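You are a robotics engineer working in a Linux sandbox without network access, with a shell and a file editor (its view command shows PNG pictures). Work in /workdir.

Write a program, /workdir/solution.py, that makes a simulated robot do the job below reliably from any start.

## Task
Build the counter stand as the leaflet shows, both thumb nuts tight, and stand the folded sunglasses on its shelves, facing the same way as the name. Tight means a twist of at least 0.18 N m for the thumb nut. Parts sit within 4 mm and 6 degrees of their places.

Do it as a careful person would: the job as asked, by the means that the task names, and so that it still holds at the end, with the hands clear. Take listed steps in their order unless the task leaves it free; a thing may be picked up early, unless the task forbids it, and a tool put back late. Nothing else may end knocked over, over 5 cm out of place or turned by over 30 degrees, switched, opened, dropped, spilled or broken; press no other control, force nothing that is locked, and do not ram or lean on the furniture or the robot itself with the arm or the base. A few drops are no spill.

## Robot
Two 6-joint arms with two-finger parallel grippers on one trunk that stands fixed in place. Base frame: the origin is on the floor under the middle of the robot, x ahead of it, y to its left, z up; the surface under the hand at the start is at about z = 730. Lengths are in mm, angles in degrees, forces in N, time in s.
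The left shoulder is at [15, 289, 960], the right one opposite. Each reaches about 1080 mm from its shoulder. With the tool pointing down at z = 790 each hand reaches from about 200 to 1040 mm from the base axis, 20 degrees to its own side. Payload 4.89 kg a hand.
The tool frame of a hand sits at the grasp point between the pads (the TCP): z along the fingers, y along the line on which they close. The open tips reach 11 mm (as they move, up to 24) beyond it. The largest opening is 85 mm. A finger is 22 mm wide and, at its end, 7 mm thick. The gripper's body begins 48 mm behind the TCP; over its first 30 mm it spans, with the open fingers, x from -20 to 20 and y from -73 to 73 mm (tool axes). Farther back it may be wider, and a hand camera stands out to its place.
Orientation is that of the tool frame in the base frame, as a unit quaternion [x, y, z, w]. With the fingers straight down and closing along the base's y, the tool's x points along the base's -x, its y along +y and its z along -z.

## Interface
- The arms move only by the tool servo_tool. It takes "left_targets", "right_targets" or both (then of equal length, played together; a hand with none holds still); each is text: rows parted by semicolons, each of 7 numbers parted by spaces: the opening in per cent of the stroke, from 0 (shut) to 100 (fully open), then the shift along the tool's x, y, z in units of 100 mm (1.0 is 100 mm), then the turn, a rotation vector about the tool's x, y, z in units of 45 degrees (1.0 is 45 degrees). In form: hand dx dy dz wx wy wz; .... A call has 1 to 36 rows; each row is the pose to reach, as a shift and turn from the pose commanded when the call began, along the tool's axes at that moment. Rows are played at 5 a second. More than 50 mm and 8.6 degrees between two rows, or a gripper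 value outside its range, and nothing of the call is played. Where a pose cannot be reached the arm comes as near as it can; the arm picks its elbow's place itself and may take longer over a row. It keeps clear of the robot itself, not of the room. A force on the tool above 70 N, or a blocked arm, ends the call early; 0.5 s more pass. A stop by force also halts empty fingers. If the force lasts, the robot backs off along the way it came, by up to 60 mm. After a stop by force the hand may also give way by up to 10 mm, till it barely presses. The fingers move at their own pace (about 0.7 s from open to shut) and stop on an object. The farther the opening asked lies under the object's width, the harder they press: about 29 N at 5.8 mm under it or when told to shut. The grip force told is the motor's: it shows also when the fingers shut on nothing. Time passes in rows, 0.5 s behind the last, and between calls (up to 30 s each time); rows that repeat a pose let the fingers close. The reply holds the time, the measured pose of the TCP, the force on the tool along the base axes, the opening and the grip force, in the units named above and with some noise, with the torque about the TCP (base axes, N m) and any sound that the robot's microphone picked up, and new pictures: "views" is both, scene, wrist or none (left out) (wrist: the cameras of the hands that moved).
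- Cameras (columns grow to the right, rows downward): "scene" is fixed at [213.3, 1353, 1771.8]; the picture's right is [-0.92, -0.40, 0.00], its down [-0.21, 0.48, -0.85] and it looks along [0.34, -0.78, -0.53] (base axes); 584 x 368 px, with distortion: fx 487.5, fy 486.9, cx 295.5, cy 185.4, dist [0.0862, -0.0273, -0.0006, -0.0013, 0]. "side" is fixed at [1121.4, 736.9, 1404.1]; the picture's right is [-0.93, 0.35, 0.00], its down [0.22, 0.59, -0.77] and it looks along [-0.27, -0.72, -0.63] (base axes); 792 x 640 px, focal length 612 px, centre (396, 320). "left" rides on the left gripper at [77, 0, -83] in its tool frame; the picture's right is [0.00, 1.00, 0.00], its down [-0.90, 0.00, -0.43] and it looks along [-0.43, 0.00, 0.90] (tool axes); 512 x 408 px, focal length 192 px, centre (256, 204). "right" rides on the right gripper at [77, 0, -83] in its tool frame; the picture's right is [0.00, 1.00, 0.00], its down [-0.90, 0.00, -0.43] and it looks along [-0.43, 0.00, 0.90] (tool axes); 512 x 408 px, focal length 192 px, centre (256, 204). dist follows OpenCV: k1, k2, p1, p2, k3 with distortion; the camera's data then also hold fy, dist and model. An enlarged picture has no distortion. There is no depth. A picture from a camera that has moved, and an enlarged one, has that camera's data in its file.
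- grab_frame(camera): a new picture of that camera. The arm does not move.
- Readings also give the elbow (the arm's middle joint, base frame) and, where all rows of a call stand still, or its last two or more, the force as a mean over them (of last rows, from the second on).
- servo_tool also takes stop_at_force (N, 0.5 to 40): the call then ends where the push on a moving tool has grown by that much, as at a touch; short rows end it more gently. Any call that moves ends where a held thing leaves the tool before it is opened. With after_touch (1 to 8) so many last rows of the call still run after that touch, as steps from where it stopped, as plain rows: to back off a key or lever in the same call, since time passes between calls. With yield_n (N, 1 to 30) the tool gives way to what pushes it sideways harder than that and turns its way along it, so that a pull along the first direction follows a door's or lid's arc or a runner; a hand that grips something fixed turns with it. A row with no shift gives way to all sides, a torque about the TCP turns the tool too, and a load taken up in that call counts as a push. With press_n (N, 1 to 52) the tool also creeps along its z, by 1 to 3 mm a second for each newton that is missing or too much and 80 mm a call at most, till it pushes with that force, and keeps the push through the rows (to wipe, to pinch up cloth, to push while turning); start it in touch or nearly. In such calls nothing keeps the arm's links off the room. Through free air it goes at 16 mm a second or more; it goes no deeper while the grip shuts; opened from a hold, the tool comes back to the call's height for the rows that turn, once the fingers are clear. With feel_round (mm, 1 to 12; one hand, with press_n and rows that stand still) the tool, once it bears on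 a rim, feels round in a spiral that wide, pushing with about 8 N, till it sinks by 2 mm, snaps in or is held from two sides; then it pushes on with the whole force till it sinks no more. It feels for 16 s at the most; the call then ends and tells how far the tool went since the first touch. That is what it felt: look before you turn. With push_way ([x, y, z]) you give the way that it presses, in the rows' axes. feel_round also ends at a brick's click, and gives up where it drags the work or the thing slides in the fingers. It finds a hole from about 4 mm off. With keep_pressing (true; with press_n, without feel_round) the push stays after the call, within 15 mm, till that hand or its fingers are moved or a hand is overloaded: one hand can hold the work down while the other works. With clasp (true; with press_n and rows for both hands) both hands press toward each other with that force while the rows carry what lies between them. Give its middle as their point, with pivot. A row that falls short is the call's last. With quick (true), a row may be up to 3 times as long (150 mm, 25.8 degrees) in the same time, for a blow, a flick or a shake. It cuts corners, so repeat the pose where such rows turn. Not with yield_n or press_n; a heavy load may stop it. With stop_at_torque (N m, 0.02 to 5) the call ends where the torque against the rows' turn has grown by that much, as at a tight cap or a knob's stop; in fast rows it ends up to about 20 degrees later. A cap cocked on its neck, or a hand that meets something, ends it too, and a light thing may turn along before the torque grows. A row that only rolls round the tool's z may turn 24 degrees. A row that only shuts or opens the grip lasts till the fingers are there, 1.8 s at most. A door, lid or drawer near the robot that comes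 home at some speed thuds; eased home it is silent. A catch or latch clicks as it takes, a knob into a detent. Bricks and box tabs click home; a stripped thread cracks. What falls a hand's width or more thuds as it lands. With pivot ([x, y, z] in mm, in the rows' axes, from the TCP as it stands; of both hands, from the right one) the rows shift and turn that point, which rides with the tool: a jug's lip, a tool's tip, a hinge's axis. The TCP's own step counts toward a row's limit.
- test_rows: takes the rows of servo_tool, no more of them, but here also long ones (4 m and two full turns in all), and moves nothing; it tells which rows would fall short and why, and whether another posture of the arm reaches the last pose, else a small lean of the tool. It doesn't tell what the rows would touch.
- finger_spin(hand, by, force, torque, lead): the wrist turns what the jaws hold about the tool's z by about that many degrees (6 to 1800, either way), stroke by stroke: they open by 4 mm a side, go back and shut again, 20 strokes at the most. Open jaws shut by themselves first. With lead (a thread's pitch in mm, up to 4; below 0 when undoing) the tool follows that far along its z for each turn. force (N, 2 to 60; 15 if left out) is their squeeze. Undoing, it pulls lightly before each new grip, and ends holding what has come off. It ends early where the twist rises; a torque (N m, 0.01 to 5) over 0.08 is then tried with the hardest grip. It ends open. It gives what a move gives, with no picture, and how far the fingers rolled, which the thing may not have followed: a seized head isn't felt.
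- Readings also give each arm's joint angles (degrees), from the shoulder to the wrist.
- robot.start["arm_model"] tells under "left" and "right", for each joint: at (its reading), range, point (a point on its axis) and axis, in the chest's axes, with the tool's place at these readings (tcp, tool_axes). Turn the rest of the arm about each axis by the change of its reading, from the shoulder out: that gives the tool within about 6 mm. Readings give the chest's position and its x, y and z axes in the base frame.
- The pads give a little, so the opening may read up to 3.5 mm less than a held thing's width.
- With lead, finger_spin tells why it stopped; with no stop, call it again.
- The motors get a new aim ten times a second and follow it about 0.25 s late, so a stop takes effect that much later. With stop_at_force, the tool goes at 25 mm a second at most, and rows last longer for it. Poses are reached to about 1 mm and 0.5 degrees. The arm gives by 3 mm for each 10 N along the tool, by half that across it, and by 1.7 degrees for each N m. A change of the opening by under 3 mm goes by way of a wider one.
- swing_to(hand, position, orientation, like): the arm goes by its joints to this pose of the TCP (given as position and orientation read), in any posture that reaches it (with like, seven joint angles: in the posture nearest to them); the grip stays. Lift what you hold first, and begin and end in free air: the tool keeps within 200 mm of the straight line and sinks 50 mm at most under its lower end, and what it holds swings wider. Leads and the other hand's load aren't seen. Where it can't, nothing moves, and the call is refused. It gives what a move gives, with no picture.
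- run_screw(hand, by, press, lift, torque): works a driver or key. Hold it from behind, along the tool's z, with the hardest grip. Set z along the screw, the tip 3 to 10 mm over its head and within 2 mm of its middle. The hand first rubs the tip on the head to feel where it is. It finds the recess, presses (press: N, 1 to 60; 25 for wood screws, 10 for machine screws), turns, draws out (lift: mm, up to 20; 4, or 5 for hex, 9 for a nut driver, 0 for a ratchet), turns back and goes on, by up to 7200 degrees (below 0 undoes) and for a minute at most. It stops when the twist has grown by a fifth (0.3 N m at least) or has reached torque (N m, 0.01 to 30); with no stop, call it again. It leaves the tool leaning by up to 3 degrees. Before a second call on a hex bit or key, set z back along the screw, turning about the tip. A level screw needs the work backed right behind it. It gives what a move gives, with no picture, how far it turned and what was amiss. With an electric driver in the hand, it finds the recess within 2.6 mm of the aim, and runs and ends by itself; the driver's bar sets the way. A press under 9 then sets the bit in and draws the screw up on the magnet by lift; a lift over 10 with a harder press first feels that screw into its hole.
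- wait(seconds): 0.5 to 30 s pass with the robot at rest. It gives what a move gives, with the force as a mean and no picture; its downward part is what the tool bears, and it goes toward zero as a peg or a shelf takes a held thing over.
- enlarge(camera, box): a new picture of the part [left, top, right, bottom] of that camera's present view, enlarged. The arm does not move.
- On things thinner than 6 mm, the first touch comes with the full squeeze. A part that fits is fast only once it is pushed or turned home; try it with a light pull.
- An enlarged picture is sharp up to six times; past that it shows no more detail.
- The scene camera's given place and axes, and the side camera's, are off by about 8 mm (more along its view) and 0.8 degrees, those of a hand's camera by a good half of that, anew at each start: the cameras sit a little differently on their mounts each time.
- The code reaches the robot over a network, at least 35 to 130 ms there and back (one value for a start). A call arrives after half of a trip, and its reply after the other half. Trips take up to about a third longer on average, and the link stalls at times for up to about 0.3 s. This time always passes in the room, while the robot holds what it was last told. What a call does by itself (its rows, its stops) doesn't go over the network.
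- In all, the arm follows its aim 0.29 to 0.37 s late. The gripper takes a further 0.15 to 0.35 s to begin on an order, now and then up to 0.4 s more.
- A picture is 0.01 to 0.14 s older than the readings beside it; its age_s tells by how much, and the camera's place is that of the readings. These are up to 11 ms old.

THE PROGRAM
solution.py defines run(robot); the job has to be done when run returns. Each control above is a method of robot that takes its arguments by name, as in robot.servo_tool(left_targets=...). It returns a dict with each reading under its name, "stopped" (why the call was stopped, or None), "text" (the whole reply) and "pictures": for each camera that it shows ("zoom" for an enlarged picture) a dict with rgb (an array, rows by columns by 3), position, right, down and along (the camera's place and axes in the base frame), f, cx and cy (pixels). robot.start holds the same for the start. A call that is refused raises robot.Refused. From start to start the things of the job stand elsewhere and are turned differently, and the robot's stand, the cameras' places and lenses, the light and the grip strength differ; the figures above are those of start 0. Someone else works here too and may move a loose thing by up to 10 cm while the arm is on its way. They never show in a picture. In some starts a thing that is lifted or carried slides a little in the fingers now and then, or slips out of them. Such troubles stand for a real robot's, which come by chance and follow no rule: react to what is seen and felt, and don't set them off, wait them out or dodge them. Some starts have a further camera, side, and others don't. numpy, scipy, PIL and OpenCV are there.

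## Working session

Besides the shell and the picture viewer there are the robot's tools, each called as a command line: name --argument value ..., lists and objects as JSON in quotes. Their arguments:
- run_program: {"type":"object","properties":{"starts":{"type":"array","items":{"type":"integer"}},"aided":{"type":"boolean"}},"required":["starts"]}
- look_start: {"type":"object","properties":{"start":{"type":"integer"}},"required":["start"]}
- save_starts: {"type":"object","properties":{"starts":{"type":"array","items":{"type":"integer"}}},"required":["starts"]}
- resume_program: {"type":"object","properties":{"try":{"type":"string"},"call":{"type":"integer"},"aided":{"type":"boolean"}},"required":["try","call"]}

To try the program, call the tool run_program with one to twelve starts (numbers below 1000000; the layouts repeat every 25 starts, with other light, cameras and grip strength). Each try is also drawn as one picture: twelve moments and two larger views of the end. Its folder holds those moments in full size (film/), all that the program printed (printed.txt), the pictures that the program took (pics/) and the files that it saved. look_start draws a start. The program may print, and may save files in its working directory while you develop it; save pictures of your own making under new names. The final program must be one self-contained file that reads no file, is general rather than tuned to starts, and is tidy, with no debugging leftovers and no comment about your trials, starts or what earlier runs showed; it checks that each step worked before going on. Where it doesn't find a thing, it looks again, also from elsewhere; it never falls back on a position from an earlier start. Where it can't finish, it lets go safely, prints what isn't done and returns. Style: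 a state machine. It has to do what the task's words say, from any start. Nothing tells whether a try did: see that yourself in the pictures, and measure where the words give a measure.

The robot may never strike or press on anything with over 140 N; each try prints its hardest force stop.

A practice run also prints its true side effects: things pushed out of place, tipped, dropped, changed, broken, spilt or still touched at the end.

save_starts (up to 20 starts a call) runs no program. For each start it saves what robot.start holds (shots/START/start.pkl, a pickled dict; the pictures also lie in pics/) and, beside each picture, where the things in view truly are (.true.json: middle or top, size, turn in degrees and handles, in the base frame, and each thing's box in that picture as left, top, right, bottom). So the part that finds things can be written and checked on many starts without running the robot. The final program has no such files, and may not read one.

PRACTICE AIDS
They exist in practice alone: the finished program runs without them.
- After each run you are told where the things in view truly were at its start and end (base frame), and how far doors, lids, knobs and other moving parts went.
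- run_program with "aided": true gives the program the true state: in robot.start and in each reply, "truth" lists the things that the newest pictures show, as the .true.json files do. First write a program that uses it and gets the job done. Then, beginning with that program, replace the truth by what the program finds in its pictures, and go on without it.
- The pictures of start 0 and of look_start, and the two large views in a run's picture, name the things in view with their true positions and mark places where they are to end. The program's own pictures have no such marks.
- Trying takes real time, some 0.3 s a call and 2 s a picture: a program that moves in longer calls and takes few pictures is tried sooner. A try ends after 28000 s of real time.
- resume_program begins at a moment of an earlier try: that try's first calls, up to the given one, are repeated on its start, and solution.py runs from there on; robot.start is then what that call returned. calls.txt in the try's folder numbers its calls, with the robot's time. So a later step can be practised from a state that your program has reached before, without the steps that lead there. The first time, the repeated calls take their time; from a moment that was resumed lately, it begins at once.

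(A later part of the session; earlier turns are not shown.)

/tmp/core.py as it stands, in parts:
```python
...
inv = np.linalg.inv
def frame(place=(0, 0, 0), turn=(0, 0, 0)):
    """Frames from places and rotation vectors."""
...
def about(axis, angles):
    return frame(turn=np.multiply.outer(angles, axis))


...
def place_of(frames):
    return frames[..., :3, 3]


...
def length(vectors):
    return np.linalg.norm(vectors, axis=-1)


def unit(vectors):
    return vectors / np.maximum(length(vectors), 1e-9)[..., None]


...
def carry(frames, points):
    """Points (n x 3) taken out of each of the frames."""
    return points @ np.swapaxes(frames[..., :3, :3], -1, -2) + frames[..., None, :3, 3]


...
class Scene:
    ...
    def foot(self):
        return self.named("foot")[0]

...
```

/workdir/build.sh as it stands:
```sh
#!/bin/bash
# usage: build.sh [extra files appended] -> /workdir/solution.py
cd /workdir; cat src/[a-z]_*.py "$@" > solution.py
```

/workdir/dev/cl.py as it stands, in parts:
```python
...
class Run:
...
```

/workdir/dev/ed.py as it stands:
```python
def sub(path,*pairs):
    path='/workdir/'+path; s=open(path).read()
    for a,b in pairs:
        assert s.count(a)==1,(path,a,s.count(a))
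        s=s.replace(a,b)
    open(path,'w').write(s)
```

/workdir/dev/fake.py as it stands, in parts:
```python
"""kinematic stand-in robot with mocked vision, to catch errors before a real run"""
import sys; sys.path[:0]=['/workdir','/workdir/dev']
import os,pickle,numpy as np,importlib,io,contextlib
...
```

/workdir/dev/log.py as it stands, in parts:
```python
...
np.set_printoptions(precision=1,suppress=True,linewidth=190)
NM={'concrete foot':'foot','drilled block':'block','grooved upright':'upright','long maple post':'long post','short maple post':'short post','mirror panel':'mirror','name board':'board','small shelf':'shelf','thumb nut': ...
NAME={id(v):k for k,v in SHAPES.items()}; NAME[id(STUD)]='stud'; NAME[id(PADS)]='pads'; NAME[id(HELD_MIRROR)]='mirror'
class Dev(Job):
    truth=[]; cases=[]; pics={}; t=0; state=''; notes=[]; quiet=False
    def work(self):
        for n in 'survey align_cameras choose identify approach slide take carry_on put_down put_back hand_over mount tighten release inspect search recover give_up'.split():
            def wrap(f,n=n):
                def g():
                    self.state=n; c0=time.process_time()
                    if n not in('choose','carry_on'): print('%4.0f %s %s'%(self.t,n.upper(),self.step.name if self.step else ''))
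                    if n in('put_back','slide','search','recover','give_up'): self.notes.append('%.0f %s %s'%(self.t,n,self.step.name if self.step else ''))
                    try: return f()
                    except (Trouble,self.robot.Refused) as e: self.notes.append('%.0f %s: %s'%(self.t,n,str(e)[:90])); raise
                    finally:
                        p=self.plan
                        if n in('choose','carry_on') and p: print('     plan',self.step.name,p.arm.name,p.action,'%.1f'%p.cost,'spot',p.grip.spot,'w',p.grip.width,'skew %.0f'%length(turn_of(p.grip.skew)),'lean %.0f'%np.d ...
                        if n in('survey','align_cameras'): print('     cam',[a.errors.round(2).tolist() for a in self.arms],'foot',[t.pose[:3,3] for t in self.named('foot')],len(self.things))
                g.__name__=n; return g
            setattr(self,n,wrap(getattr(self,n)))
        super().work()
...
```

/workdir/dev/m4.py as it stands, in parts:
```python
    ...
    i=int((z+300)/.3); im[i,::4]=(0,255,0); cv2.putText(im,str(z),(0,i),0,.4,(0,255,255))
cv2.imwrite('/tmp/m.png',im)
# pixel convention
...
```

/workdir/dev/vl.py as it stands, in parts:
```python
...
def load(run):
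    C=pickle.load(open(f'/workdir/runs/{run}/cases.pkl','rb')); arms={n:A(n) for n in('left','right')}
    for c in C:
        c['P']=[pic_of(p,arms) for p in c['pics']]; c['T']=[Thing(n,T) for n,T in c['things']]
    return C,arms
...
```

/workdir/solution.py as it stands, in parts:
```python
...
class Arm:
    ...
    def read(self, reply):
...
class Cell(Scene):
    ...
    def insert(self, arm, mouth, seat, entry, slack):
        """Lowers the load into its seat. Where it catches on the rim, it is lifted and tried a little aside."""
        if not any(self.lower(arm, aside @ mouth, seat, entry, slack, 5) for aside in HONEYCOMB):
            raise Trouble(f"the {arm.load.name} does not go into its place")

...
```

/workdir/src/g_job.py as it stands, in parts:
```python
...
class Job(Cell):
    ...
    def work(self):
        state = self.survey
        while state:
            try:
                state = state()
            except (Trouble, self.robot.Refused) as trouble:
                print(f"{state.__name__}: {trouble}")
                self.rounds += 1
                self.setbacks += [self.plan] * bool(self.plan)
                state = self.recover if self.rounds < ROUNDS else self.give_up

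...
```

View /workdir/runs/024_start309/film.png

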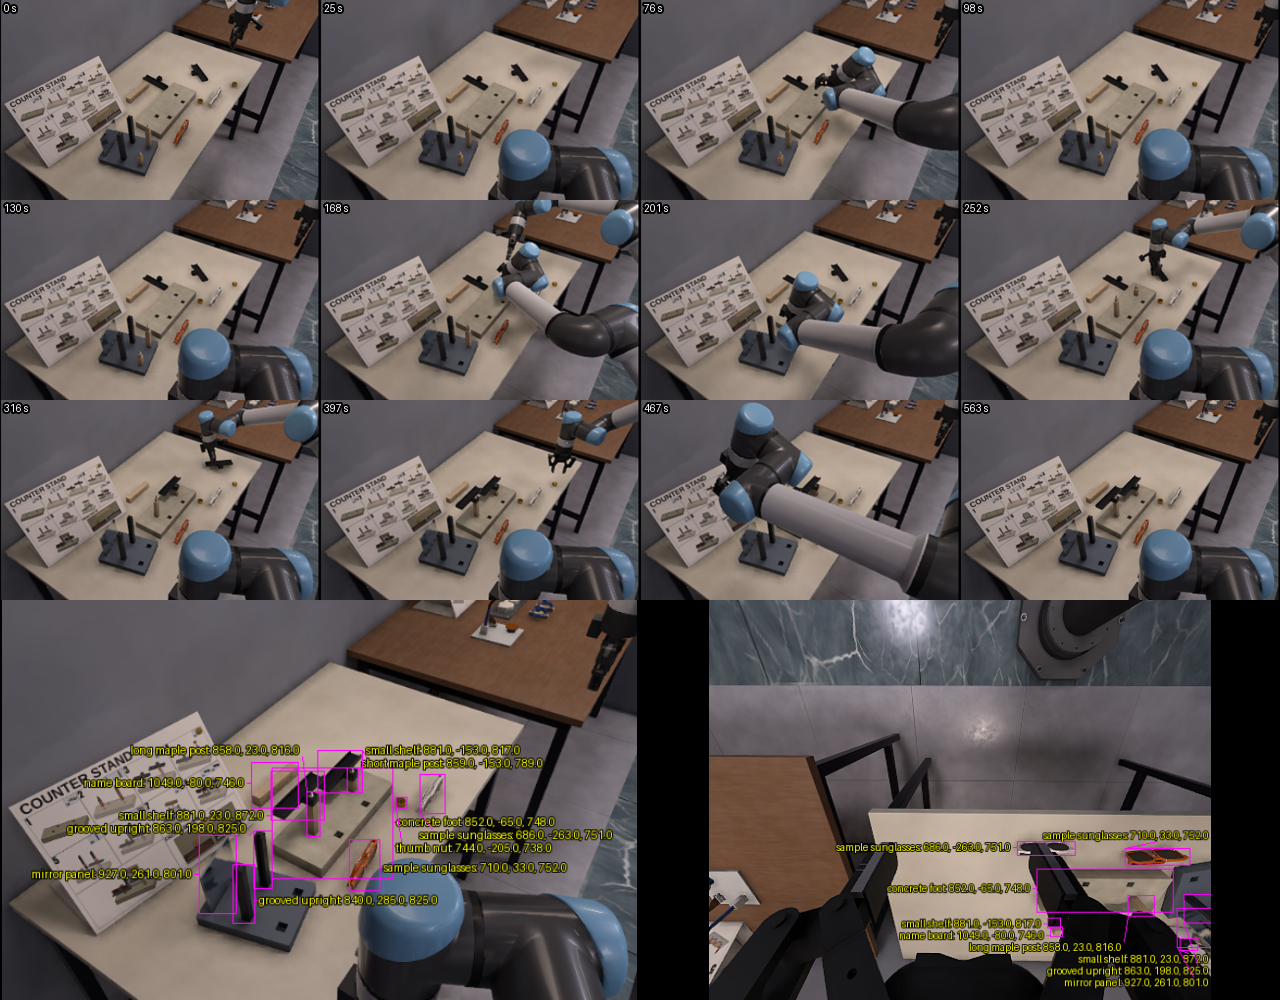

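View /workdir/runs/024_start300/film.png

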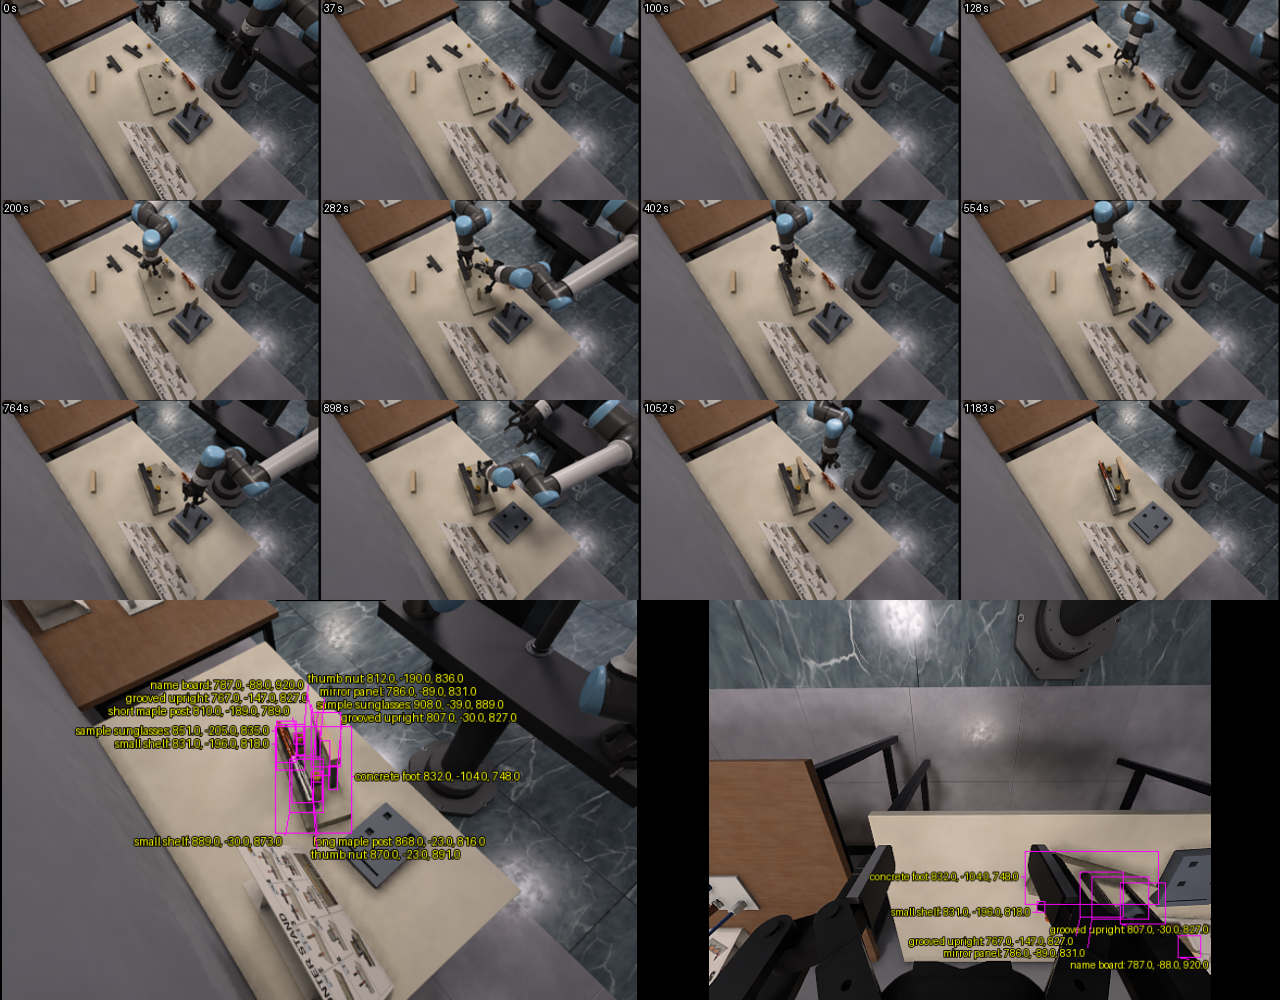

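```bash
cd /workdir; cat src/c_parts.py; tail -50 runs/024_start309/calls.txt | cut -c1-130 | head -24
```

```text
# ---------------------------------------------------------------------------- the parts
# Each part's frame has its origin at the bottom, z up and the front towards -y.

PICK_SLACK, RELEASE_SLACK = 18.0, 10.0
LYING_LEANS = [side * lean for side in (-1, 1) for lean in range(45, 136, 15)]


@dataclass(eq=False)
class Grip:
    """A way to hold a part: the tool frame in the part's frame."""
    tool: np.ndarray
    width: float
    cost: float = 0.0
    spot: tuple = (0, 0, 0)
    slack: float = PICK_SLACK
    skew: np.ndarray = field(default_factory=frame)

    def opening(self, releasing=False):
        return min(self.width + (min(self.slack, RELEASE_SLACK) if releasing else self.slack), STROKE)

    def leaned(self, angle):
        """The grip turned about the line on which it closes."""
        turn = frame(self.spot, self.tool[:3, 1] * angle) @ frame(np.negative(self.spot))
        return replace(self, tool=turn @ self.tool)

    def taken(self):
        """The grip as the hand comes to it, before the closing fingers turn the part square."""
        return replace(self, tool=self.skew @ self.tool)


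def grips_across(axis, width, spots, bites, cost=0.0, leans=range(-180, 180, 15)):
    """Grips that close along `axis` on the spots (place, cost), with the tips `bites` past them."""
    way = Y if axis[2] else -Z
    start = frame_of_axes((0, 0, 0), np.cross(axis, way), axis, way)
    turns = (start @ about(Y, list(leans))[:, None] @ about(Z, [0, 180])).reshape(-1, 4, 4)
    return [Grip(tool, width, cost + extra + 0.04 * (max(bites) - bite), spot)
            for spot, extra in spots for bite in bites
            for tool in frame(spot) @ turns @ along(Z, bite - finger_reach(width))]


def tools_of(grips):
    return np.array([grip.tool for grip in grips]).reshape(-1, 4, 4)


def prism(radius, span, sides=12):
    """Boxes whose union is a regular prism about z, with its corners at the radius."""
    slab = box(radius * np.cos(np.pi / sides), radius * np.sin(np.pi / sides), span)
    return list(about(Z, np.arange(sides // 2) * 360 / sides) @ slab)


def inside(points, boxes):
    if not len(boxes):
        return np.zeros(len(points), bool)
    return (np.abs(carry(inv(boxes), points)) < 1).all(-1).any(0)


def steps_along(half, spacing):
    """Evenly spread points on the line from -half to half."""
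    count = int(np.ceil(2 * length(half) / spacing))
    return np.outer((np.arange(count) + 0.5) / count * 2 - 1, half)


def box_edges(solids, hollows=(), spacing=3.0):
    """The outer edges of the solids less the hollows: rows of a point and the normals on its two sides."""
    rows = []
    for shape, axis in itertools.product([*solids, *hollows], range(3)):
        way, first, second = np.roll(shape[:3, :3].T, -axis, 0)
        signs = np.array(list(itertools.product((-1, 1), repeat=2)))
        for corner in signs @ [first, second]:
            points = shape[:3, 3] + corner + steps_along(way, spacing)
            probes = [points + 0.2 * side for side in signs @ unit(np.array([first, second]))]
            filled = np.array([inside(probe, solids) & ~inside(probe, hollows) for probe in probes])
            normals = -signs[filled.argmax(0), :, None] * unit(np.array([first, second]))
            rows.append(np.concatenate([points[:, None], normals], 1)[filled.sum(0) == 1])
    return np.concatenate(rows)


def rim_edges(middle, first, second, facing, outer=1, count=32, power=2.0):
    """The edge of an oval with the given half axes, on a face with the normal `facing`. A higher power squares it."""
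    angles = np.linspace(0, 2 * np.pi, count, endpoint=False)
    axes, rays = np.array([first, second]), np.column_stack([np.cos(angles), np.sin(angles)])
    points = rays / np.linalg.norm(rays, power, axis=1, keepdims=True)
    normals = unit(np.sign(points) * np.abs(points) ** (power - 1) / length(axes) @ unit(axes))
    return np.stack([middle + points @ axes, outer * normals, np.tile(facing, (count, 1))], 1)


def limb_edges(radius, heights):
    """The lines on a cylinder about z that can form its outline."""
    turns = about(Z, np.arange(0, 360, 15))[:, :3, :3]
    normals = about(Z, [-7.5, 7.5])[:, :3, 0]
    return np.concatenate([np.array([(radius, 0, z), *normals]) @ np.swapaxes(turns, 1, 2) for z in heights])


def box_faces(solids, spacing):
    """The surface of the solids: rows of a point and its normal, as long as the area that it stands for."""
    rows = []
    for shape, axis, sign in itertools.product(solids, range(3), (-1, 1)):
        out, first, second = np.roll(shape[:3, :3].T, -axis, 0)
        grid = (steps_along(first, spacing)[:, None] + steps_along(second, spacing)).reshape(-1, 3)
        points = shape[:3, 3] + sign * out + grid
        normal = sign * unit(out) * length(first) * length(second) / len(grid)
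        rows += [(point, normal) for point in points[~inside(points + 0.2 * unit(normal), solids)]]
    return np.array(rows)


class Shape:
    """What is known of one kind of thing: its solids, its looks and the ways to hold it."""

    def __init__(self, solids, colour, edges=None, faces=None, hull=None, grips=(), symmetry=1, rests=None):
        self.solids = np.array(solids)
        self.colour = colour
        self.hull = self.solids if hull is None else np.array(hull)
        self.corners = carry(self.hull, CUBE).reshape(-1, 3)
        self.middle = (self.corners.min(0) + self.corners.max(0)) / 2
        self.radius = length(self.corners - self.middle).max()
        self.edges = box_edges(solids) if edges is None else edges
        self.faces = box_faces(solids, self.radius / 10) if faces is None else faces
        self.tall = np.ptp(self.corners[:, 2]) > 60
        self.turns = about(Z, np.arange(symmetry) * 360 / symmetry)
        self.grips = self.admitted(grips)
        self.rests = rests or self.stable_rests()

    def admitted(self, grips):
        """The grips at which nothing but the pads meets the part."""
        if not grips:
            return []
        opened = np.array([gripper_boxes(grip.opening()) for grip in grips])
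        shut = np.array([gripper_boxes(grip.width)[2:] for grip in grips])
        boxes = np.concatenate([opened, along(Z, -20) @ opened, shut], 1)
        tools = tools_of([grip.taken() for grip in grips])
        return list(itertools.compress(grips, clearance(tools[:, None] @ boxes, self.hull, 2) > 0.5))

    def stable_rests(self):
        """The ways in which the part may come to lie on a level surface, upright first."""
        volumes = np.abs(np.linalg.det(self.solids))
        centre = volumes @ place_of(self.solids) / volumes.sum()
        planes = ConvexHull(carry(self.solids, CUBE).reshape(-1, 3)).equations
        heights = -planes @ (*centre, 1)
        rests = [frame()]
        for height, (*down, offset) in sorted(zip(heights, planes.tolist())):
            stable = height < 40 and (planes @ (*(centre + height * np.array(down)), 1)).max() < 1e-3
            if stable and all(((rest @ self.turns)[:, 2, :3] @ down).min() > -0.85 for rest in rests):
                turn = Rotation.align_vectors([-Z], [down])[0].as_rotvec(degrees=True)
                rests.append(frame(-offset * Z, turn))
        return rests


def post(height):
    spots = [((0, 0, height - 14), 0), ((0, 0, height - 30), 0.15)] + [((0, 0, 60), 0.5)] * (height > 100)
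    tenon = [((0, 0, height + 10), 0)]
    grips = [grip for axis in (X, Y) for grip in
             grips_across(axis, 18, spots, [10]) + grips_across(axis, 10.6, tenon, [6], 1.0)
             + grips_across(axis, 18, [((0, 0, z), 0) for z in (height - 14, 52, 20)], [-3, 1, 5], 1.0, LYING_LEANS)]
    body = [box(7, 7, (0, 3)), box(9, 9, (3, height)), box(5.5, 5.5, (height, height + 16.3)),
            box(3.8, 3.8, (height + 16.3, height + 19))]
    edges = np.concatenate([box_edges(body, spacing=2.5), limb_edges(2.85, height + np.arange(21, 30, 1.5))])
    hull = [box(9, 9, (0, height)), box(5.3, 5.3, (height, height + 18)), box(2.8, 2.8, (height + 17, height + 31))]
    return Shape(body, "maple", edges, hull=hull, grips=grips, symmetry=4)


def stud():
    """The end of a post, in the frame of the nut that is tight on it."""
    edges = np.concatenate([limb_edges(2.85, np.arange(1, 9.5, 0.4)), rim_edges(11 * Z, 2.1 * X, 2.1 * Y, Z, count=16)])
    return Shape(prism(2.6, (0, 9)) + prism(1.9, (9, 11)), None, edges)


def upright():
    spots = [((0, 0, 162), 0), ((0, 0, 140), 0.2), ((0, 0, 105), 0.6)]
    body = [box(7, 7, (0, 3)), box(9, 9, (3, 175)), box(7, 7, (175, 178))]
    grips = [grip for axis, cost in ((Y, 0), (X, 0.1)) for grip in
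             grips_across(axis, 18, spots, [10], cost)
             + grips_across(axis, 18, [((0, 0, z), 0) for z in (140, 90)], [-3, 1, 5], 1.0, LYING_LEANS)]
    groove = box((2.5, 9), 2.6, (28, 175))
    return Shape(body, "black", box_edges(body, [groove]), hull=[box(9, 9, (0, 178))], grips=grips)


def shelf():
    lips = [box(79, span, (6, 12)) for span in ((-54, -50.5), (-21.5, -18))]
    solids = [box(12, 12, (0, 20)), box(13.3, (-18, 12), (0, 6)), box(79, (-54, -18), (0, 6)), *lips]
    grips = (grips_across(X, 24, [((0, 0, 14), 0)], [2, 6])
             + grips_across(Y, 66, [((0, -21, 8), 0)], [-1, 2, 5], 0.3)
             + grips_across(Y, 36, [((x, -36, 8), 0) for x in (-60, -36, 36, 60)], [-1, 2, 5], 3.0))
    return Shape(solids, "black", box_edges(solids, [box(6.2, 6.2, (0, 20))], 2.5), grips=grips)


def nut():
    grips = (grips_across(Y, 27.3, [((0, 0, 10), 0)], [5], 3.0, range(90, 271, 15))
             + grips_across(Y, 16.6, [((0, 0, 2), 0)], [2.2], 3.0, [180])
             + grips_across(Y, 27.3, [((0, 0, 15), 0)], [6], 2.0, [0]))
    for lean in range(-60, 61, 10):
        bite = (11 - 11 * np.sin(np.radians(abs(lean)))) / np.cos(np.radians(lean))
        grips += grips_across(Y, 27.3, [((0, 0, 15), 0)], [bite], abs(lean) / 40, [lean])
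    rims = [(16, 13.7, Z, 1), (4.5, 13.7, -Z, 1), (0, 8.3, -Z, 1), (16, 3.2, Z, -1), (0, 3.2, -Z, -1)]
    edges = [rim_edges(z * Z, radius * X, radius * Y, facing, outer) for z, radius, facing, outer in rims]
    edges.append(limb_edges(13.7, range(6, 16)))
    return Shape(prism(13.5, (4.5, 16)) + prism(8, (0, 4.5)), "brass", np.concatenate(edges),
                 hull=[box(13.6, 13.6, (5, 16)), box(9, 9, (0, 5))], grips=grips, symmetry=14)


def mirror():
    """Unless the mirror lies flat, its faces look like the table, and only its rim has a colour of its own."""
    spots = [((0, 0, 116), 0)] + [((x, 0, 116), 0.3) for x in (-22, 22)] + [
        ((x, 0, z), 0.8) for x in (-44, 44) for z in (116, 70)]
    rim = [((x, 0, 124), 0.6) for x in (-32, 32)]
    grips = grips_across(Y, 4, spots, [10]) + grips_across(Y, 4, rim, [7], leans=range(-70, 71, 5))
    panel = [box(58.5, 2, (0, 130))]
    faces = box_faces(panel, 3)
    return Shape(panel, "glass", faces=faces[faces[:, 1, 1] == 0], grips=grips, symmetry=2,
                 rests=[frame(), frame(58.5 * Z, 90 * Y)])


def board():
    spots = [((x, 0, 19), abs(x) / 50) for x in (-62, -30, 0, 30, 62)]
    fallen = grips_across(Z, 32, [((x, 0, 16), 0) for x in (-64, -30, 30, 64)], [0, 8], 2.0)
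    return Shape([box(80, 14, (0, 32))], "maple", grips=grips_across(Y, 28, spots, [2, 10]) + fallen)


def sunglasses(colour, height, squareness):
    temple = np.array([bar((0, 32.5), (92, 32), 1.5, 3.5), bar((92, 32), (125, 3), 1.5, 3)])
    frame_parts = along(Z, height / 2 - 21.5) @ np.array([
        *frame((70, 11, 0), 87.7 * Z) @ temple, *frame((-70, 6, 0), -87.5 * Z) @ temple, box(7, 3, (24.5, 33.5)),
        box((65, 71.5), 3, (26.5, 37)), box((-71.5, -65), 3, (26.5, 37)), box((67, 70), (3, 9.5), (29, 36))])
    rims = [rim_edges((x, y, height / 2), (30.5 - inset) * X, (height / 2 - inset) * Z, np.sign(y) * Y,
                      outer, 32, squareness)
            for x in (-36, 36) for y in (-2.5, 2.5) for inset, outer in ((0, 1), (5, -1))]
    edges = np.concatenate(rims + [box_edges(frame_parts, spacing=5)])
    faces = np.concatenate([np.stack([edges[:, 0] - 1.5 * edges[:, 3 - side], edges[:, side]], 1) for side in (1, 2)])
    lenses = [frame((x, 0, height / 2)) @ box(wide, 1, high) for x in (-36, 36) for wide, high in ((24, 7), (15, 14))]
    grips = [grip for x, depth in ((-54, 12), (-24, 19), (0, 18.3), (36, 17), (54, 16))
             for grip in grips_across(Y, depth, [((x, depth / 2 - 3, 32), abs(x) / 100)], [10])]
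    grips += [replace(grip, slack=8, cost=grip.cost + 0.8) for grip in grips]
    grips += grips_across(Z, height, [((x, 0, height / 2), 0) for x in (-36, 36)], [1.5, 8], 2.0)
    return Shape([*frame_parts, *lenses], colour, edges, faces, grips=grips,
                 hull=[box(71.5, (-3, 16), (27, 43)), box(66, (-3, 16), (0, 27))])


def socket_block(size, places, colour):
    """A slab with square holes; the colour "pit" is that of the holes."""
    slab = [box(size[0] / 2, size[1] / 2, (0, size[2]))]
    holes = [frame((x, y, size[2])) @ box(9.2, 9.2, (-1, 0)) for x, y in places]
    mouths = box_edges(slab, holes, 1.6)[len(box_edges(slab, spacing=1.6)):]
    edges = np.concatenate([box_edges(slab, spacing=6), mouths])
    return Shape(slab, colour, edges, box_faces(holes, 5) if colour == "pit" else None)


def pads():
    """The light plates of the open fingers, in the tool frame, with the edges that face the camera."""
    tip = finger_reach(STROKE)
    plates = list(about(Z, [0, 180]) @ box(11, STROKE / 2 + np.array([1.7, 6.8]), (tip - 36.9, tip - 2.8)))
    edges = box_edges(plates, spacing=1.0)
    return Shape(plates, None, edges[edges[:, 0, 0] > 10.9])


def easel():
    sheet = [about(X, -30) @ box(210, (0, 3), (0, 308))]
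    stand = [bar((156, 262), (280, 0), 210, 2), box(209, (64, 230), (0, 100))]
    return Shape(sheet + stand, "paper", box_edges(sheet, spacing=12), box_faces(sheet, 22))


FOOT_HOLES = np.array([(-88, -6), (88, -6), (-62, 48), (62, 48)], float)
FOOT_HEIGHT = 36.0
FOOT = socket_block((340, 140, FOOT_HEIGHT), FOOT_HOLES, "pit")
BLOCK = socket_block((160, 204, 26), [(-45, -71.5), (45, -71.5), (-45, 3.5), (45, 3.5)], "slate")
BLOCK_PLACES = [("short post", frame((-45, -71.5, 6))), ("long post", frame((45, -71.5, 6))),
                ("mirror", frame((0, 81, 6))),
                ("upright", frame((-45, 3.5, 6))), ("upright", frame((45, 3.5, 6), 180 * Z))]
SHORT_POST, LONG_POST, STUD, UPRIGHT, SHELF, NUT = post(70), post(125), stud(), upright(), shelf(), nut()
MIRROR, BOARD, EASEL, PADS = mirror(), board(), easel(), pads()
FLAT_MIRROR, HELD_MIRROR = Shape(MIRROR.solids, "glass", rests=[frame(2 * Z, 90 * X)]), Shape(MIRROR.solids, None)
SHAPES = {"easel": EASEL, "foot": FOOT, "block": BLOCK, "short post": SHORT_POST, "long post": LONG_POST,
          "upright": UPRIGHT, "mirror": MIRROR, "orange glasses": sunglasses("orange", 44, 3.6), "nut": NUT,
          "board": BOARD, "shelf": SHELF, "white glasses": sunglasses("white", 42, 2.25)}


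@dataclass
class Mark:
    """Columns of points on a face, whose brightness differs from that `aside` of them by more than `contrast`."""
    points: np.ndarray
    aside: np.ndarray
    inward: np.ndarray
    contrast: float


def flips(height, turns):
    """The ways to turn a part that leave its outline as it is."""
    middle = along(Z, height / 2)
    return (middle @ about(X, [0, 180])[:, None] @ about(Z, turns) @ inv(middle)).reshape(-1, 4, 4)


def lies_flat(pose):
    """Whether the mirror faces upward."""
    return abs(pose[2, 1]) > 0.6


def upper_face(pose):
    """The level frame in the middle of a lying mirror's upper face, with x toward its top edge."""
    x = unit(pose[:3, 2] * (1, 1, 0))
    return frame_of_axes(carry(pose, MIRROR.middle[None])[0] + 2 * Z, x, np.cross(Z, x), Z)


MIRROR_LYING = frame_of_axes((-65, 0, -2), Y, Z, X)
PRESSES = [Grip(about(Z, roll) @ about(Y, 180 + lean) @ along(Z, -finger_reach(75) - abs(lean) / 5),
                width=75, cost=abs(lean) / 15, slack=0) for roll in range(0, 360, 45) for lean in (0, -25, 25)]
FLIPS = {"board": flips(32, [0, 180]), "mirror": flips(130, [0]), "upright": flips(178, [0, 90, 180, 270])}
MARKS = {"board": [Mark(np.array([[(x, -14, z) for x in range(-52, 49)] for z in range(10, 23)]), 4 * X, Y, 0.018)]
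         + [Mark(np.array([[(side * x, y, 0) for x in range(60, 65)] for y in range(-5, 6)]), 14 * side * X, Z, 0.1)
            for side in (-1, 1)],
         "upright": [Mark(np.array([[(9, 0, z + row) for z in span] for row in range(4)]), 5.7 * side * Y, -X, 0.12)
                     for span in (range(40, 136, 4), range(154, 170, 2)) for side in (-1, 1)]}


@dataclass(eq=False)
class Thing:
    """A thing on the table, or on its `carrier`, from which it comes free when lifted by `rise`.

    It is `unsure` while its marks have yet to tell which way round it is.
    """
    name: str
    pose: np.ndarray
    carrier: "Thing" = None
    rise: float = 15.0
    unsure: bool = False

    @property
    def shape(self):
        return SHAPES[self.name]

    @property
    def corners(self):
        return carry(self.pose, self.shape.corners)

    @property
    def hull(self):
        return self.pose @ self.shape.hull

    def move_to(self, place):
        self.pose, self.carrier, self.rise = place.pose, place.carrier, place.rise


@dataclass(eq=False)
class Step:
    """One part going to its seat (in the foot's frame), which it enters `entry` higher up.

    `supports` are the numbers of the steps whose parts it goes on, if not on the foot.
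    """
    name: str
    seat: np.ndarray
    entry: float
    supports: tuple = ()


STEPS = [Step("short post", frame((-88, -6, 8)), 28), Step("long post", frame((88, -6, 8)), 28),
         Step("shelf", frame((-88, -6, 78)), 31, (0,)), Step("shelf", frame((88, -6, 133)), 31, (1,)),
         Step("nut", frame((-88, -6, 98)), 11, (2,)), Step("nut", frame((88, -6, 153)), 11, (3,)),
         Step("upright", frame((-62, 48, 8)), 28), Step("upright", frame((62, 48, 8), 180 * Z), 28),
         Step("mirror", frame((0, 48, 36)), 150, (6, 7)), Step("board", frame((0, 48, 174)), 12, (6, 7)),
         Step("orange glasses", frame((-88, -48.5, 84)), 6, (2,)),
         Step("white glasses", frame((88, -48.5, 139)), 6, (3,))]


228 465.4 s enlarge
229 467.4 s servo_tool
230 468.4 s wait
231 468.4 s enlarge
232 471.0 s servo_tool
233 472.0 s wait
234 472.1 s enlarge
235 473.9 s servo_tool
236 475.0 s wait
237 475.0 s enlarge
238 479.3 s servo_tool
239 482.0 s servo_tool
240 483.1 s wait
241 483.1 s enlarge
242 485.1 s servo_tool
243 486.2 s wait
244 486.2 s enlarge
245 488.8 s servo_tool
246 489.8 s wait
247 489.9 s enlarge
248 491.9 s servo_tool
249 493.0 s wait
250 493.0 s enlarge
251 496.9 s servo_tool
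```

```bash
cd /workdir; sed -n 185,205p runs/024_start309/calls.txt | cut -c1-150; ls runs/024_start309 runs/024_start309/pics | head -20; ./build.sh dev/log.py; cd dev; cat > t21.py <<'EOF'
from cl import *
import glob,os
ims={1:[],-1:[]}
for run in ['023_start200','023_start202','023_start204','023_start205','022_start101','022_start103']:
    R=Run(run); best={}
    for n,p in R.raw.items():
        t=[t for t in p['truth'] if t['name']=='mirror panel']
        if not t or t[0]['tilt']>3: continue
        t=t[0]; c=np.array(t['centre'],float); eye=place_of(p['mount']); nrm=about(Z,t['yaw'])[:3,1]
        d=unit(eye-c)@nrm; loc=carry(inv(p['mount']),c[None])[0]
        px=p['focal']*loc[:2]/loc[2]+p['centre']; size=p['focal']*130/loc[2]
        if loc[2]>0 and 100<px[0]<412 and 80<px[1]<330 and abs(d)>.45 and size>80 and size<380:
            s=int(np.sign(d)); sc=abs(d)*min(size,250)
            if sc>best.get(s,(0,))[0]: best[s]=(sc,n,px,size)
    for s,(sc,n,px,size) in best.items():
        im=cv2.imdecode(R.raw[n]['png'],1)[:,:,::-1]; im=cv2.getRectSubPix(np.ascontiguousarray(im),(int(size*1.3),)*2,tuple(map(float,px)))
        im=cv2.resize((255*(im/255.)**.7).astype(np.uint8),(210,210)); cv2.putText(im,'%s %s'%(run[-3:],'+y' if s>0 else '-y'),(3,14),0,.5,(0,255,255),1); ims[s].append(im)
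n=max(map(len,ims.values()))
rows=[np.hstack(v+[np.zeros((210,210,3),np.uint8)]*(n-len(v))) for v in ims.values()]
cv2.imwrite('/tmp/m.png',np.vstack(rows))
EOF
python3 t21.py; cd ..; ./build.sh
```

```text
185 370.2 s wait
186 370.2 s enlarge
187 370.3 s enlarge
188 374.3 s servo_tool
189 375.2 s servo_tool
190 376.1 s servo_tool
191 377.2 s servo_tool
192 380.1 s servo_tool
193 382.1 s servo_tool
194 383.4 s servo_tool
195 385.2 s servo_tool
196 386.2 s wait
197 386.2 s enlarge
198 386.3 s enlarge
199 390.9 s servo_tool
200 396.9 s servo_tool
201 398.0 s wait
202 398.0 s enlarge
203 399.4 s servo_tool
204 402.5 s servo_tool
205 403.4 s servo_tool
runs/024_start309:
calls.txt
film
film.png
pics
printed.txt
solution.py

runs/024_start309/pics:
000_left.json
000_left.png
000_right.json
000_right.png
000_scene.json
000_scene.png
000_side.json
000_side.png
001_zoom.json
001_zoom.png
002_zoom.json
import 3.4
```

View /tmp/m.png

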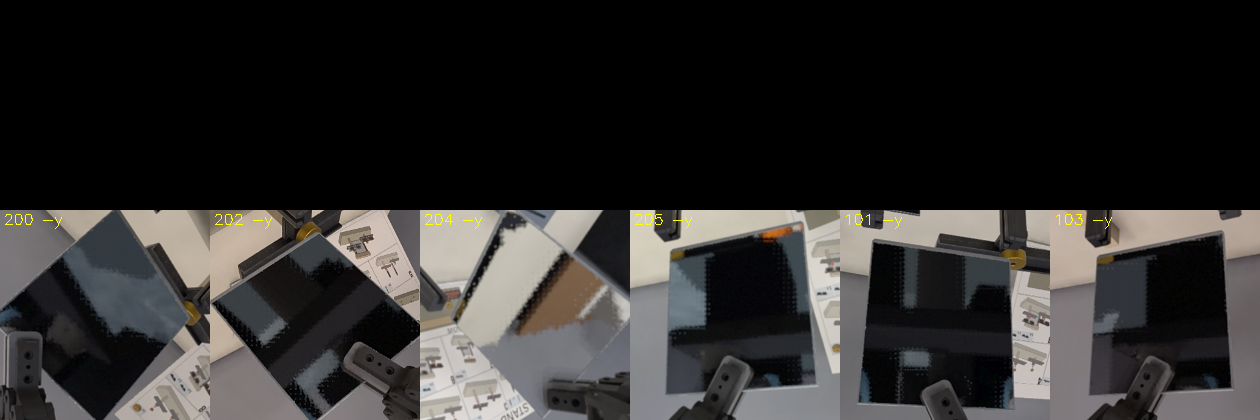

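```bash
cd /workdir; ./build.sh dev/log.py; cd dev; cat > t21.py <<'EOF'
from cl import *
import glob,os
C=[]
for d in sorted(glob.glob('/workdir/runs/02[0123]_start*/cases.pkl')):
    run=d.split('/')[-2]; R=Run(run); best=None
    for n,p in R.raw.items():
        t=[t for t in p['truth'] if t['name']=='mirror panel']
        if not t or t[0]['tilt']>3: continue
        t=t[0]; c=np.array(t['centre'],float); eye=place_of(p['mount']); nrm=about(Z,t['yaw'])[:3,1]
        d=unit(eye-c)@nrm; loc=carry(inv(p['mount']),c[None])[0]
        px=p['focal']*loc[:2]/loc[2]+p['centre']; size=p['focal']*130/loc[2]
        if loc[2]>0 and 60<px[0]<452 and 60<px[1]<350 and d>.2 and 40<size<380:
            sc=d*min(size,200)
            if not best or sc>best[0]: best=(sc,n,px,size,d)
    if best:
        sc,n,px,size,d=best
        im=cv2.imdecode(R.raw[n]['png'],1)[:,:,::-1]; im=cv2.getRectSubPix(np.ascontiguousarray(im),(int(size*1.4),)*2,tuple(map(float,px)))
        im=cv2.resize((255*(im/255.)**.7).astype(np.uint8),(250,250)); cv2.putText(im,'%s #%d +y %.1f'%(run[9:],n,d),(3,14),0,.5,(0,255,255),1); C.append((sc,im))
C=[im for _,im in sorted(C,key=lambda c:-c[0])[:8]]; print(len(C))
cv2.imwrite('/tmp/m.png',np.vstack([np.hstack(C[:4]),np.hstack(C[4:8])]))
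EOF
python3 t21.py; cd ..; ./build.sh; sed -n 205,222p runs/024_start309/calls.txt
```

```text
import 2.3
8
205 403.4 s servo_tool
206 404.4 s servo_tool
207 406.1 s servo_tool
208 407.2 s wait
209 407.2 s enlarge
210 409.2 s servo_tool
211 410.4 s servo_tool
212 412.6 s servo_tool
213 414.0 s servo_tool
214 418.1 s servo_tool
215 421.6 s servo_tool
216 426.9 s servo_tool
217 428.2 s servo_tool
218 429.3 s wait
219 429.3 s enlarge
220 434.6 s servo_tool
221 436.0 s servo_tool
222 439.0 s servo_tool
```

View /tmp/m.png

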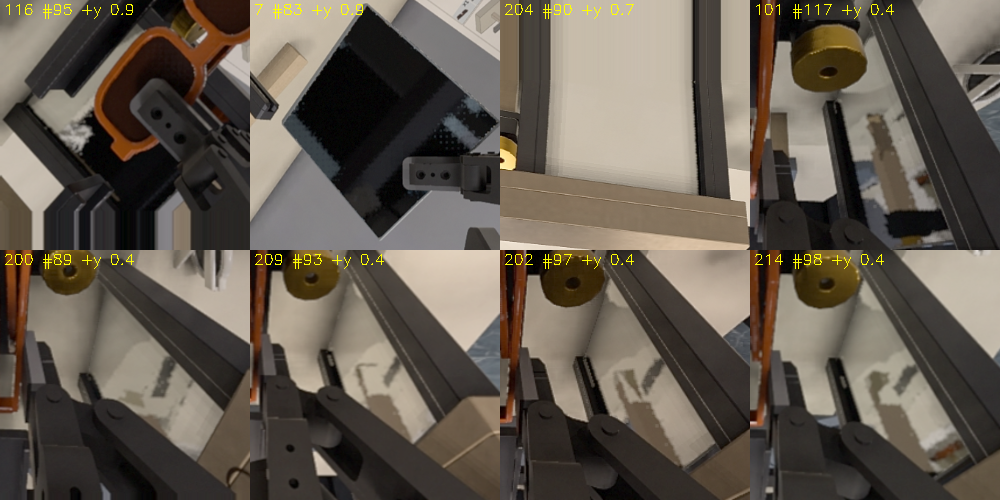

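```bash
cd /workdir; for r in runs/02[23]_start*; do grep -h "stop_at_torque': 0.26" $r/printed.txt | grep -v '> - ' | sed -E "s/.* tz ([-0-9.]+) .*/\1/" | tr '\n' ' '; echo -n '| '; done; echo; grep -h "stop_at_torque" runs/023_start200/printed.txt | tail -4 | cut -c1-190; grep -il crack runs/02*/printed.txt
cat > /tmp/chk.py <<'EOF'
import numpy as np
# foot(x,y,yaw); short post,long post,shelf lo,shelf hi,nut lo,nut hi,up,up,mirror,board,glasses lo,glasses hi
D={300:[(832,-104,71),(810,-189),(868,-23),(831,-196),(889,-30),(812,-190),(870,-23),(767,-147),(807,-30),(786,-89),(787,-88),(851,-205),(908,-39)],
301:[(877,-65,96),(893,-151),(875,23),(915,-149),(897,27),(895,-151),(877,24),(836,-131),(823,-8),(830,-71),(830,-70),(935,-148),(918,28)],
302:[(830,-75,107),(862,-158),(812,11),(883,-152),(833,17),(863,-158),(814,12),(801,-149),(766,-30),(784,-90),(784,-88),(902,-146),(852,22)],
303:[(852,-107,-90),(845,-19),(845,-195),(823,-19),(823,-195),(843,-19),(843,-194),(899,-45),(900,-169),(899,-107),(900,-106),(803,-19),(802,-195)],
304:[(882,-177,-2),(794,-181),(970,-188),(793,-203),(969,-210),(794,-182),(970,-190),(822,-127),(946,-131),(883,-130),(883,-130),(792,-223),(967,-230)],
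305:[(851,-104,-91),(846,-16),(842,-191),(824,-15),(819,-191),(845,-16),(840,-191),(900,-43),(898,-167),(898,-105),(899,-104),(803,-15),(800,-190)],
306:[(882,-125,-100),(890,-37),(860,-210),(869,-33),(838,-206),(889,-36),(858,-209),(940,-71),(918,-194),(929,-132),(929,-132),(848,-29),(818,-203)],
307:[(839,-2,-94),(838,86),(826,-89),(816,88),(804,-87),(836,87),(824,-89),(891,57),(883,-67),(887,-5),(887,-5),(794,92),(784,-87)],
308:[(848,-50,-90),(841,38),(840,-138),(820,39),(818,-137),(840,38),(838,-138),(896,12),(896,-112),(895,-51),(895,-50),(799,38),(798,-138)],
310:[(811,-24,-81),(791,61),(816,-112),(770,58),(794,-115),(790,61),(814,-112),(849,44),(867,-79),(859,-17),(858,-17),(749,56),(774,-119)],
311:[(812,-32,-83),(794,55),(814,-120),(773,52),(792,-122),(793,55),(812,-120),(852,35),(867,-88),(860,-28),(859,-27),(753,50),(773,-125)]}
S=np.array([(-88,-6),(88,-6),(-88,-27),(88,-27),(-88,-6),(88,-6),(-62,48),(62,48),(0,48),(0,48),(-88,-48.5),(88,-48.5)])
for k,v in D.items():
    a=np.radians(v[0][2]); R=np.array([[np.cos(a),-np.sin(a)],[np.sin(a),np.cos(a)]])
    print(k,np.linalg.norm((np.array(v[1:])-v[0][:2])@R-S,axis=1).round(1))
EOF
python3 /tmp/chk.py
```

```text
0.07 0.02 0.07 -0.01 | 0.04 -0.01 0.09 0.1 | -0.01 0.04 0.02 -0.01 | -0.01 0.01 -0.01 0.01 | 0.06 0.01 0.02 0.0 | -0.01 -0.01 0.08 -0.01 | 0.14 0.0 0.05 0.11 | 0.09 -0.03 -0.03 0.02 | -0.01 0.03 0.01 -0.01 | 0.05 -0.01 -0.02 -0.02 | 0.09 0.02 0.01 0.03 | 0.09 0.01 0.01 -0.01 | 0.03 0.04 0.11 -0.03 0.02 | 0.06 0.04 0.03 0.02 | 0.12 -0.02 -0.01 0.0 | 0.0 0.03 0.08 0.04 | 0.04 -0.01 0.11 0.04 | 0.08 0.0 -0.01 0.09 | 0.1 -0.02 0.01 -0.01 | -0.01 0.0 0.08 0.16 | 0.1 0.05 0.02 -0.01 | 0.1 0.0 -0.02 -0.03 | 
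       > - at [-0.5  0.5  1.3] -120 F [ 1.1  0.7 -0.4] tz 0.06 w 27.3 11.8 {'stop_at_torque': 0.1}
       > the torque grew by the amount asked; the command at [-0.8  1.5  2.2] -63 F [ 0.5 -0.1  1.4] tz -0.08 w 27.6 12.0 {'stop_at_torque': 0.1}
       > the torque grew by the amount asked; the command at [ 0.5 -0.2  1.7] -10 F [ 0.5 -0.5 -0.4] tz 0.01 w 25.8 25.8 {'stop_at_torque': 0.26}
       > the torque grew by the amount asked; the command at [ 0.  -0.5  2.2] 28 F [0.3 0.1 0.1] tz 0.03 w 25.9 25.3 {'stop_at_torque': 0.26}
300 [1.  1.7 2.1 2.9 3.1 3.7 0.6 0.3 0.9 0.5 2.7 2.8]
301 [1.2 1.2 2.1 2.9 3.  3.3 0.7 0.4 1.2 0.7 0.8 2. ]
302 [0.8 2.  1.6 2.9 1.6 4.1 1.4 0.3 1.  1.  1.  1.9]
303 [1.  1.  2.  2.  3.  3.2 1.  0.  1.  1.  0.5 1.5]
304 [1.1 2.  2.1 2.9 2.1 3.9 0.3 0.4 1.2 1.2 0.7 1.9]
305 [0.5 1.7 1.6 3.5 1.5 3.6 0.2 0.2 1.  0.8 1.1 1.5]
306 [1.4 1.  1.8 2.3 2.7 3.2 1.3 0.6 1.4 1.4 1.8 1. ]
307 [1.2 0.9 2.2 2.1 3.3 2.9 0.5 0.5 0.4 0.4 4.  0.8]
308 [1.  2.  1.4 3.2 2.  4.  0.  0.  1.4 1.  0.5 1.5]
310 [1.  2.8 0.9 4.1 1.6 4.8 0.8 1.7 0.8 0.7 0.7 2.9]
311 [1.4 2.8 1.5 4.  2.4 4.8 0.4 0.4 1.9 1.1 0.6 1.6]
```

```bash
cd /workdir; ./build.sh dev/log.py; cat dev/fin.py; cd dev; cat > t22.py <<'EOF'
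from cl import *
import glob
np.set_printoptions(precision=1,suppress=True,linewidth=200,sign=' ')
for d in sorted(glob.glob('/workdir/runs/02[23]_start*/cases.pkl')):
    C,raw=pickle.load(open(d,'rb')); T={}
    for p in list(raw.values())[-4:]:
        for t in p['truth']:
            T.setdefault(t['name'],[]).append(t)
    f=T['concrete foot'][-1]; F=frame(f['centre'],Z*f['yaw'])
    def off(name,seat,z):
        ts=T.get(name,[])
        if not ts: return '-'
        o=[(carry(inv(F),np.array([t['centre']],float))[0]-(*seat,z-748),t) for t in ts[::-1]]; o,t=min(o,key=lambda o:round(length(o[0])/10))
        return '%s%s'%(o[:2],'' if 'post' not in name else ' t%s'%t['tilt'])
    print(d.split('/')[-2][9:],'post',off('long maple post',(88,-6),816),'shelf',off('small shelf',(88,-27),873),'nut',off('thumb nut',(88,-6),891),'| lo',off('short maple post',(-88,-6),789),off('thumb nut',(-88,-6),836))
print(f, T['thumb nut'][-1], T['long maple post'][-1])
EOF
python3 t22.py; cd ..; ./build.sh
```

```text
import pickle,glob,sys,numpy as np
np.set_printoptions(precision=1,suppress=True,linewidth=200)
for r in sorted(glob.glob('/workdir/runs/'+sys.argv[1])):
    try: C,P=pickle.load(open(r+'/cases.pkl','rb'))
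    except Exception: continue
    if C[-1]['state']!='inspect': continue
    T=P[len(P)-1]['truth']; T2=P[len(P)-2]['truth']
    if len(T2)>len(T): T=T2
    F=[p for n,p,w in C[-1]['things'] if n=='foot'][0]
    f=[t for t in T if t['name']=='concrete foot']
    out=[]
    for t in T:
        if t['name'] in('sample sunglasses','small shelf','thumb nut','name board','mirror panel'):
            p=np.linalg.inv(F)@[*t['centre'],1]; yaw=(t['yaw']-np.degrees(np.arctan2(F[1,0],F[0,0]))+180)%360-180
            out.append((t['name'][:7],p[0]>0,'%s %s %s t%d'%(t['name'].split()[-1][:4],p[:3],'' if 'nut' in t['name'] else 'y%.0f'%yaw,t['tilt'])))
    print(r[-12:],' | '.join(o[2] for o in sorted(out) if o[0] in sys.argv[2]))
import 2.5
101 post [-0.3 -1.2] t1 shelf [ 0.4 -2.4] nut [-0.5 -3.2] | lo [-0.2 -0.8] t2 [-0.4 -2.8]
103 post [-1. -1.] t2 shelf [-1. -2.] nut [-1. -3.] | lo [ 0. -1.] t2 [ 0. -3.]
106 post [-0.3 -1.9] t1 shelf [-0.4 -3.3] nut [-0.1 -2.9] | lo [-0.1 -1.4] t2 [-0.9 -2.6]
110 post [-0.3 -2.8] t1 shelf [ 0.2 -4.2] nut [-0.6 -4.8] | lo [-0.1 -0.3] t2 [ 0.8 -1.4]
113 post [ 0.1 -1.5] t1 shelf [ 0.5 -2.5] nut [ 1.2 -3.4] | lo [ 0.1 -0.5] t2 [ 0.1 -1.5]
115 post [-0.6 -1.3] t1 shelf [-0.1 -1.9] nut [-0.8 -2.3] | lo [-0.5 -1.8] t2 [-0.8 -2.7]
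116 post [ 0.2 -2.3] t1 shelf [-0.5 -3.9] nut [-0.6 -3.5] | lo [ 0.5  0.2] t2 [-0.3 -1. ]
119 post [-0.7 -2. ] t1 shelf [-0.9 -3. ] nut [-0.6 -4. ] | lo [-0.8 -2.1] t2 [-0.7 -3.1]
123 post [-0.9 -2.4] t1 shelf [-0.  -3.4] nut [-0.8 -4.4] | lo [-0.7 -0.8] t2 [-0.7 -1.8]
98 post [-0.9 -2.4] t2 shelf [-1.  -3.5] nut [-1.8 -4.5] | lo [-0.7 -0.8] t2 [-0.7 -1.8]
200 post [ 0.3 -1.7] t1 shelf [ 0.5 -2.8] nut [ 1.  -3.6] | lo [ 0.5 -0.9] t2 [ 0.2 -3.1]
202 post [-0.5 -1.9] t1 shelf [-0.9 -2.8] nut [-1.1 -3.8] | lo [-0.7 -0.3] t2 [-0.1 -1.6]
204 post [ 0.3 -1.9] t1 shelf [ 0.1 -2.9] nut [ 0.4 -3.9] | lo [ 0.2 -1.1] t2 [ 0.2 -2.1]
205 post [-0.9 -1.5] t1 shelf [-0.5 -3.5] nut [-0.8 -3.5] | lo [ 0.1 -0.5] t2 [ 0.1 -1.5]
207 post [-0.3 -0.9] t1 shelf [ 0.2 -1.9] nut [-0.2 -2.9] | lo [ 0.3 -1.1] t2 [ 0.4 -3.1]
208 post [ 0. -2.] t1 shelf [-0. -3.] nut [ 0. -4.] | lo [ 0. -1.] t2 [ 0. -2.]
209 post [-0.1 -1.5] t1 shelf [-0.5 -2.5] nut [-0.2 -3.5] | lo [-0.1  0.5] t2 [-0.1 -1.5]
211 post [-0.4 -2.7] t1 shelf [-0.1 -3.9] nut [-0.7 -4.7] | lo [-0.5 -1.3] t2 [-0.7 -2.3]
212 post [-0.1 -1.5] t1 shelf [ 0.5 -3.5] nut [-0.2 -3.5] | lo [-0.1 -0.5] t2 [-0.1 -1.5]
214 post [-0.1 -2.9] t2 shelf [-0.2 -4.2] nut [ 0.2 -4.8] | lo [-0.2 -0.4] t2 [ 0.1 -2.4]
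217 post [-0.5 -0.4] t1 shelf [ 0.6 -1.4] nut [-0.4 -2.4] | lo [ 0.2 -0.6] t2 [ 0.3 -2.6]
218 post [-0.2 -1.9] t1 shelf [-0.7 -3. ] nut [-0.1 -3.9] | lo [-0.7 -1.2] t2 [-0.6 -2.2]
{'name': 'concrete foot', 'centre': [865.0, -101.0, 748.0], 'size': [340.0, 140.0, 36.0], 'yaw': -94.0, 'tilt': 0, 'foot_top_z': [730.0, 766.0]} {'name': 'thumb nut', 'centre': [863.0, -12.0, 836.0], 'size': [28.0, 28.0, 16.0], 'yaw': -72.0, 'tilt': 2, 'foot_top_z': [828.0, 844.0]} {'name': 'long maple post', 'centre': [851.0, -188.0, 816.0], 'size': [18.0, 18.0, 156.0], 'yaw': -94.0, 'tilt': 1, 'foot_top_z': [738.0, 895.0]}
```

```bash
cd /workdir; cp -r src /tmp/src_run024; cp runs/024_start300/solution.py /workdir/dev/solution_run024.py; cat > /tmp/e.py <<'EOF'
import sys; sys.path.insert(0,'/workdir/dev')
from ed import sub
sub('src/g_job.py',
("""    def work(self):
        state = self.survey
        while state:
            try:
                state = state()
            except (Trouble, self.robot.Refused) as trouble:
""","""    def work(self):
        \"\"\"Runs the states. Trouble, a refused call or any other fault leads to recovery.\"\"\"
        state = self.survey
        while state:
            try:
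                state = state()
            except Exception as trouble:
"""),
("""            except (Trouble, self.robot.Refused) as trouble:
                print(f"give_up""","""            except Exception as trouble:
                print(f"give_up"""))
sub('dev/log.py',
("""str(e)[:90])); raise
""","""str(e)[:90])); raise
                    except Exception: self.notes.append('BUG '+traceback.format_exc()[-500:]); raise
"""))
EOF
python3 /tmp/e.py; ./build.sh dev/log.py; python3 -c "import ast;ast.parse(open('/workdir/solution.py').read())"
```

```text
(no output)
```

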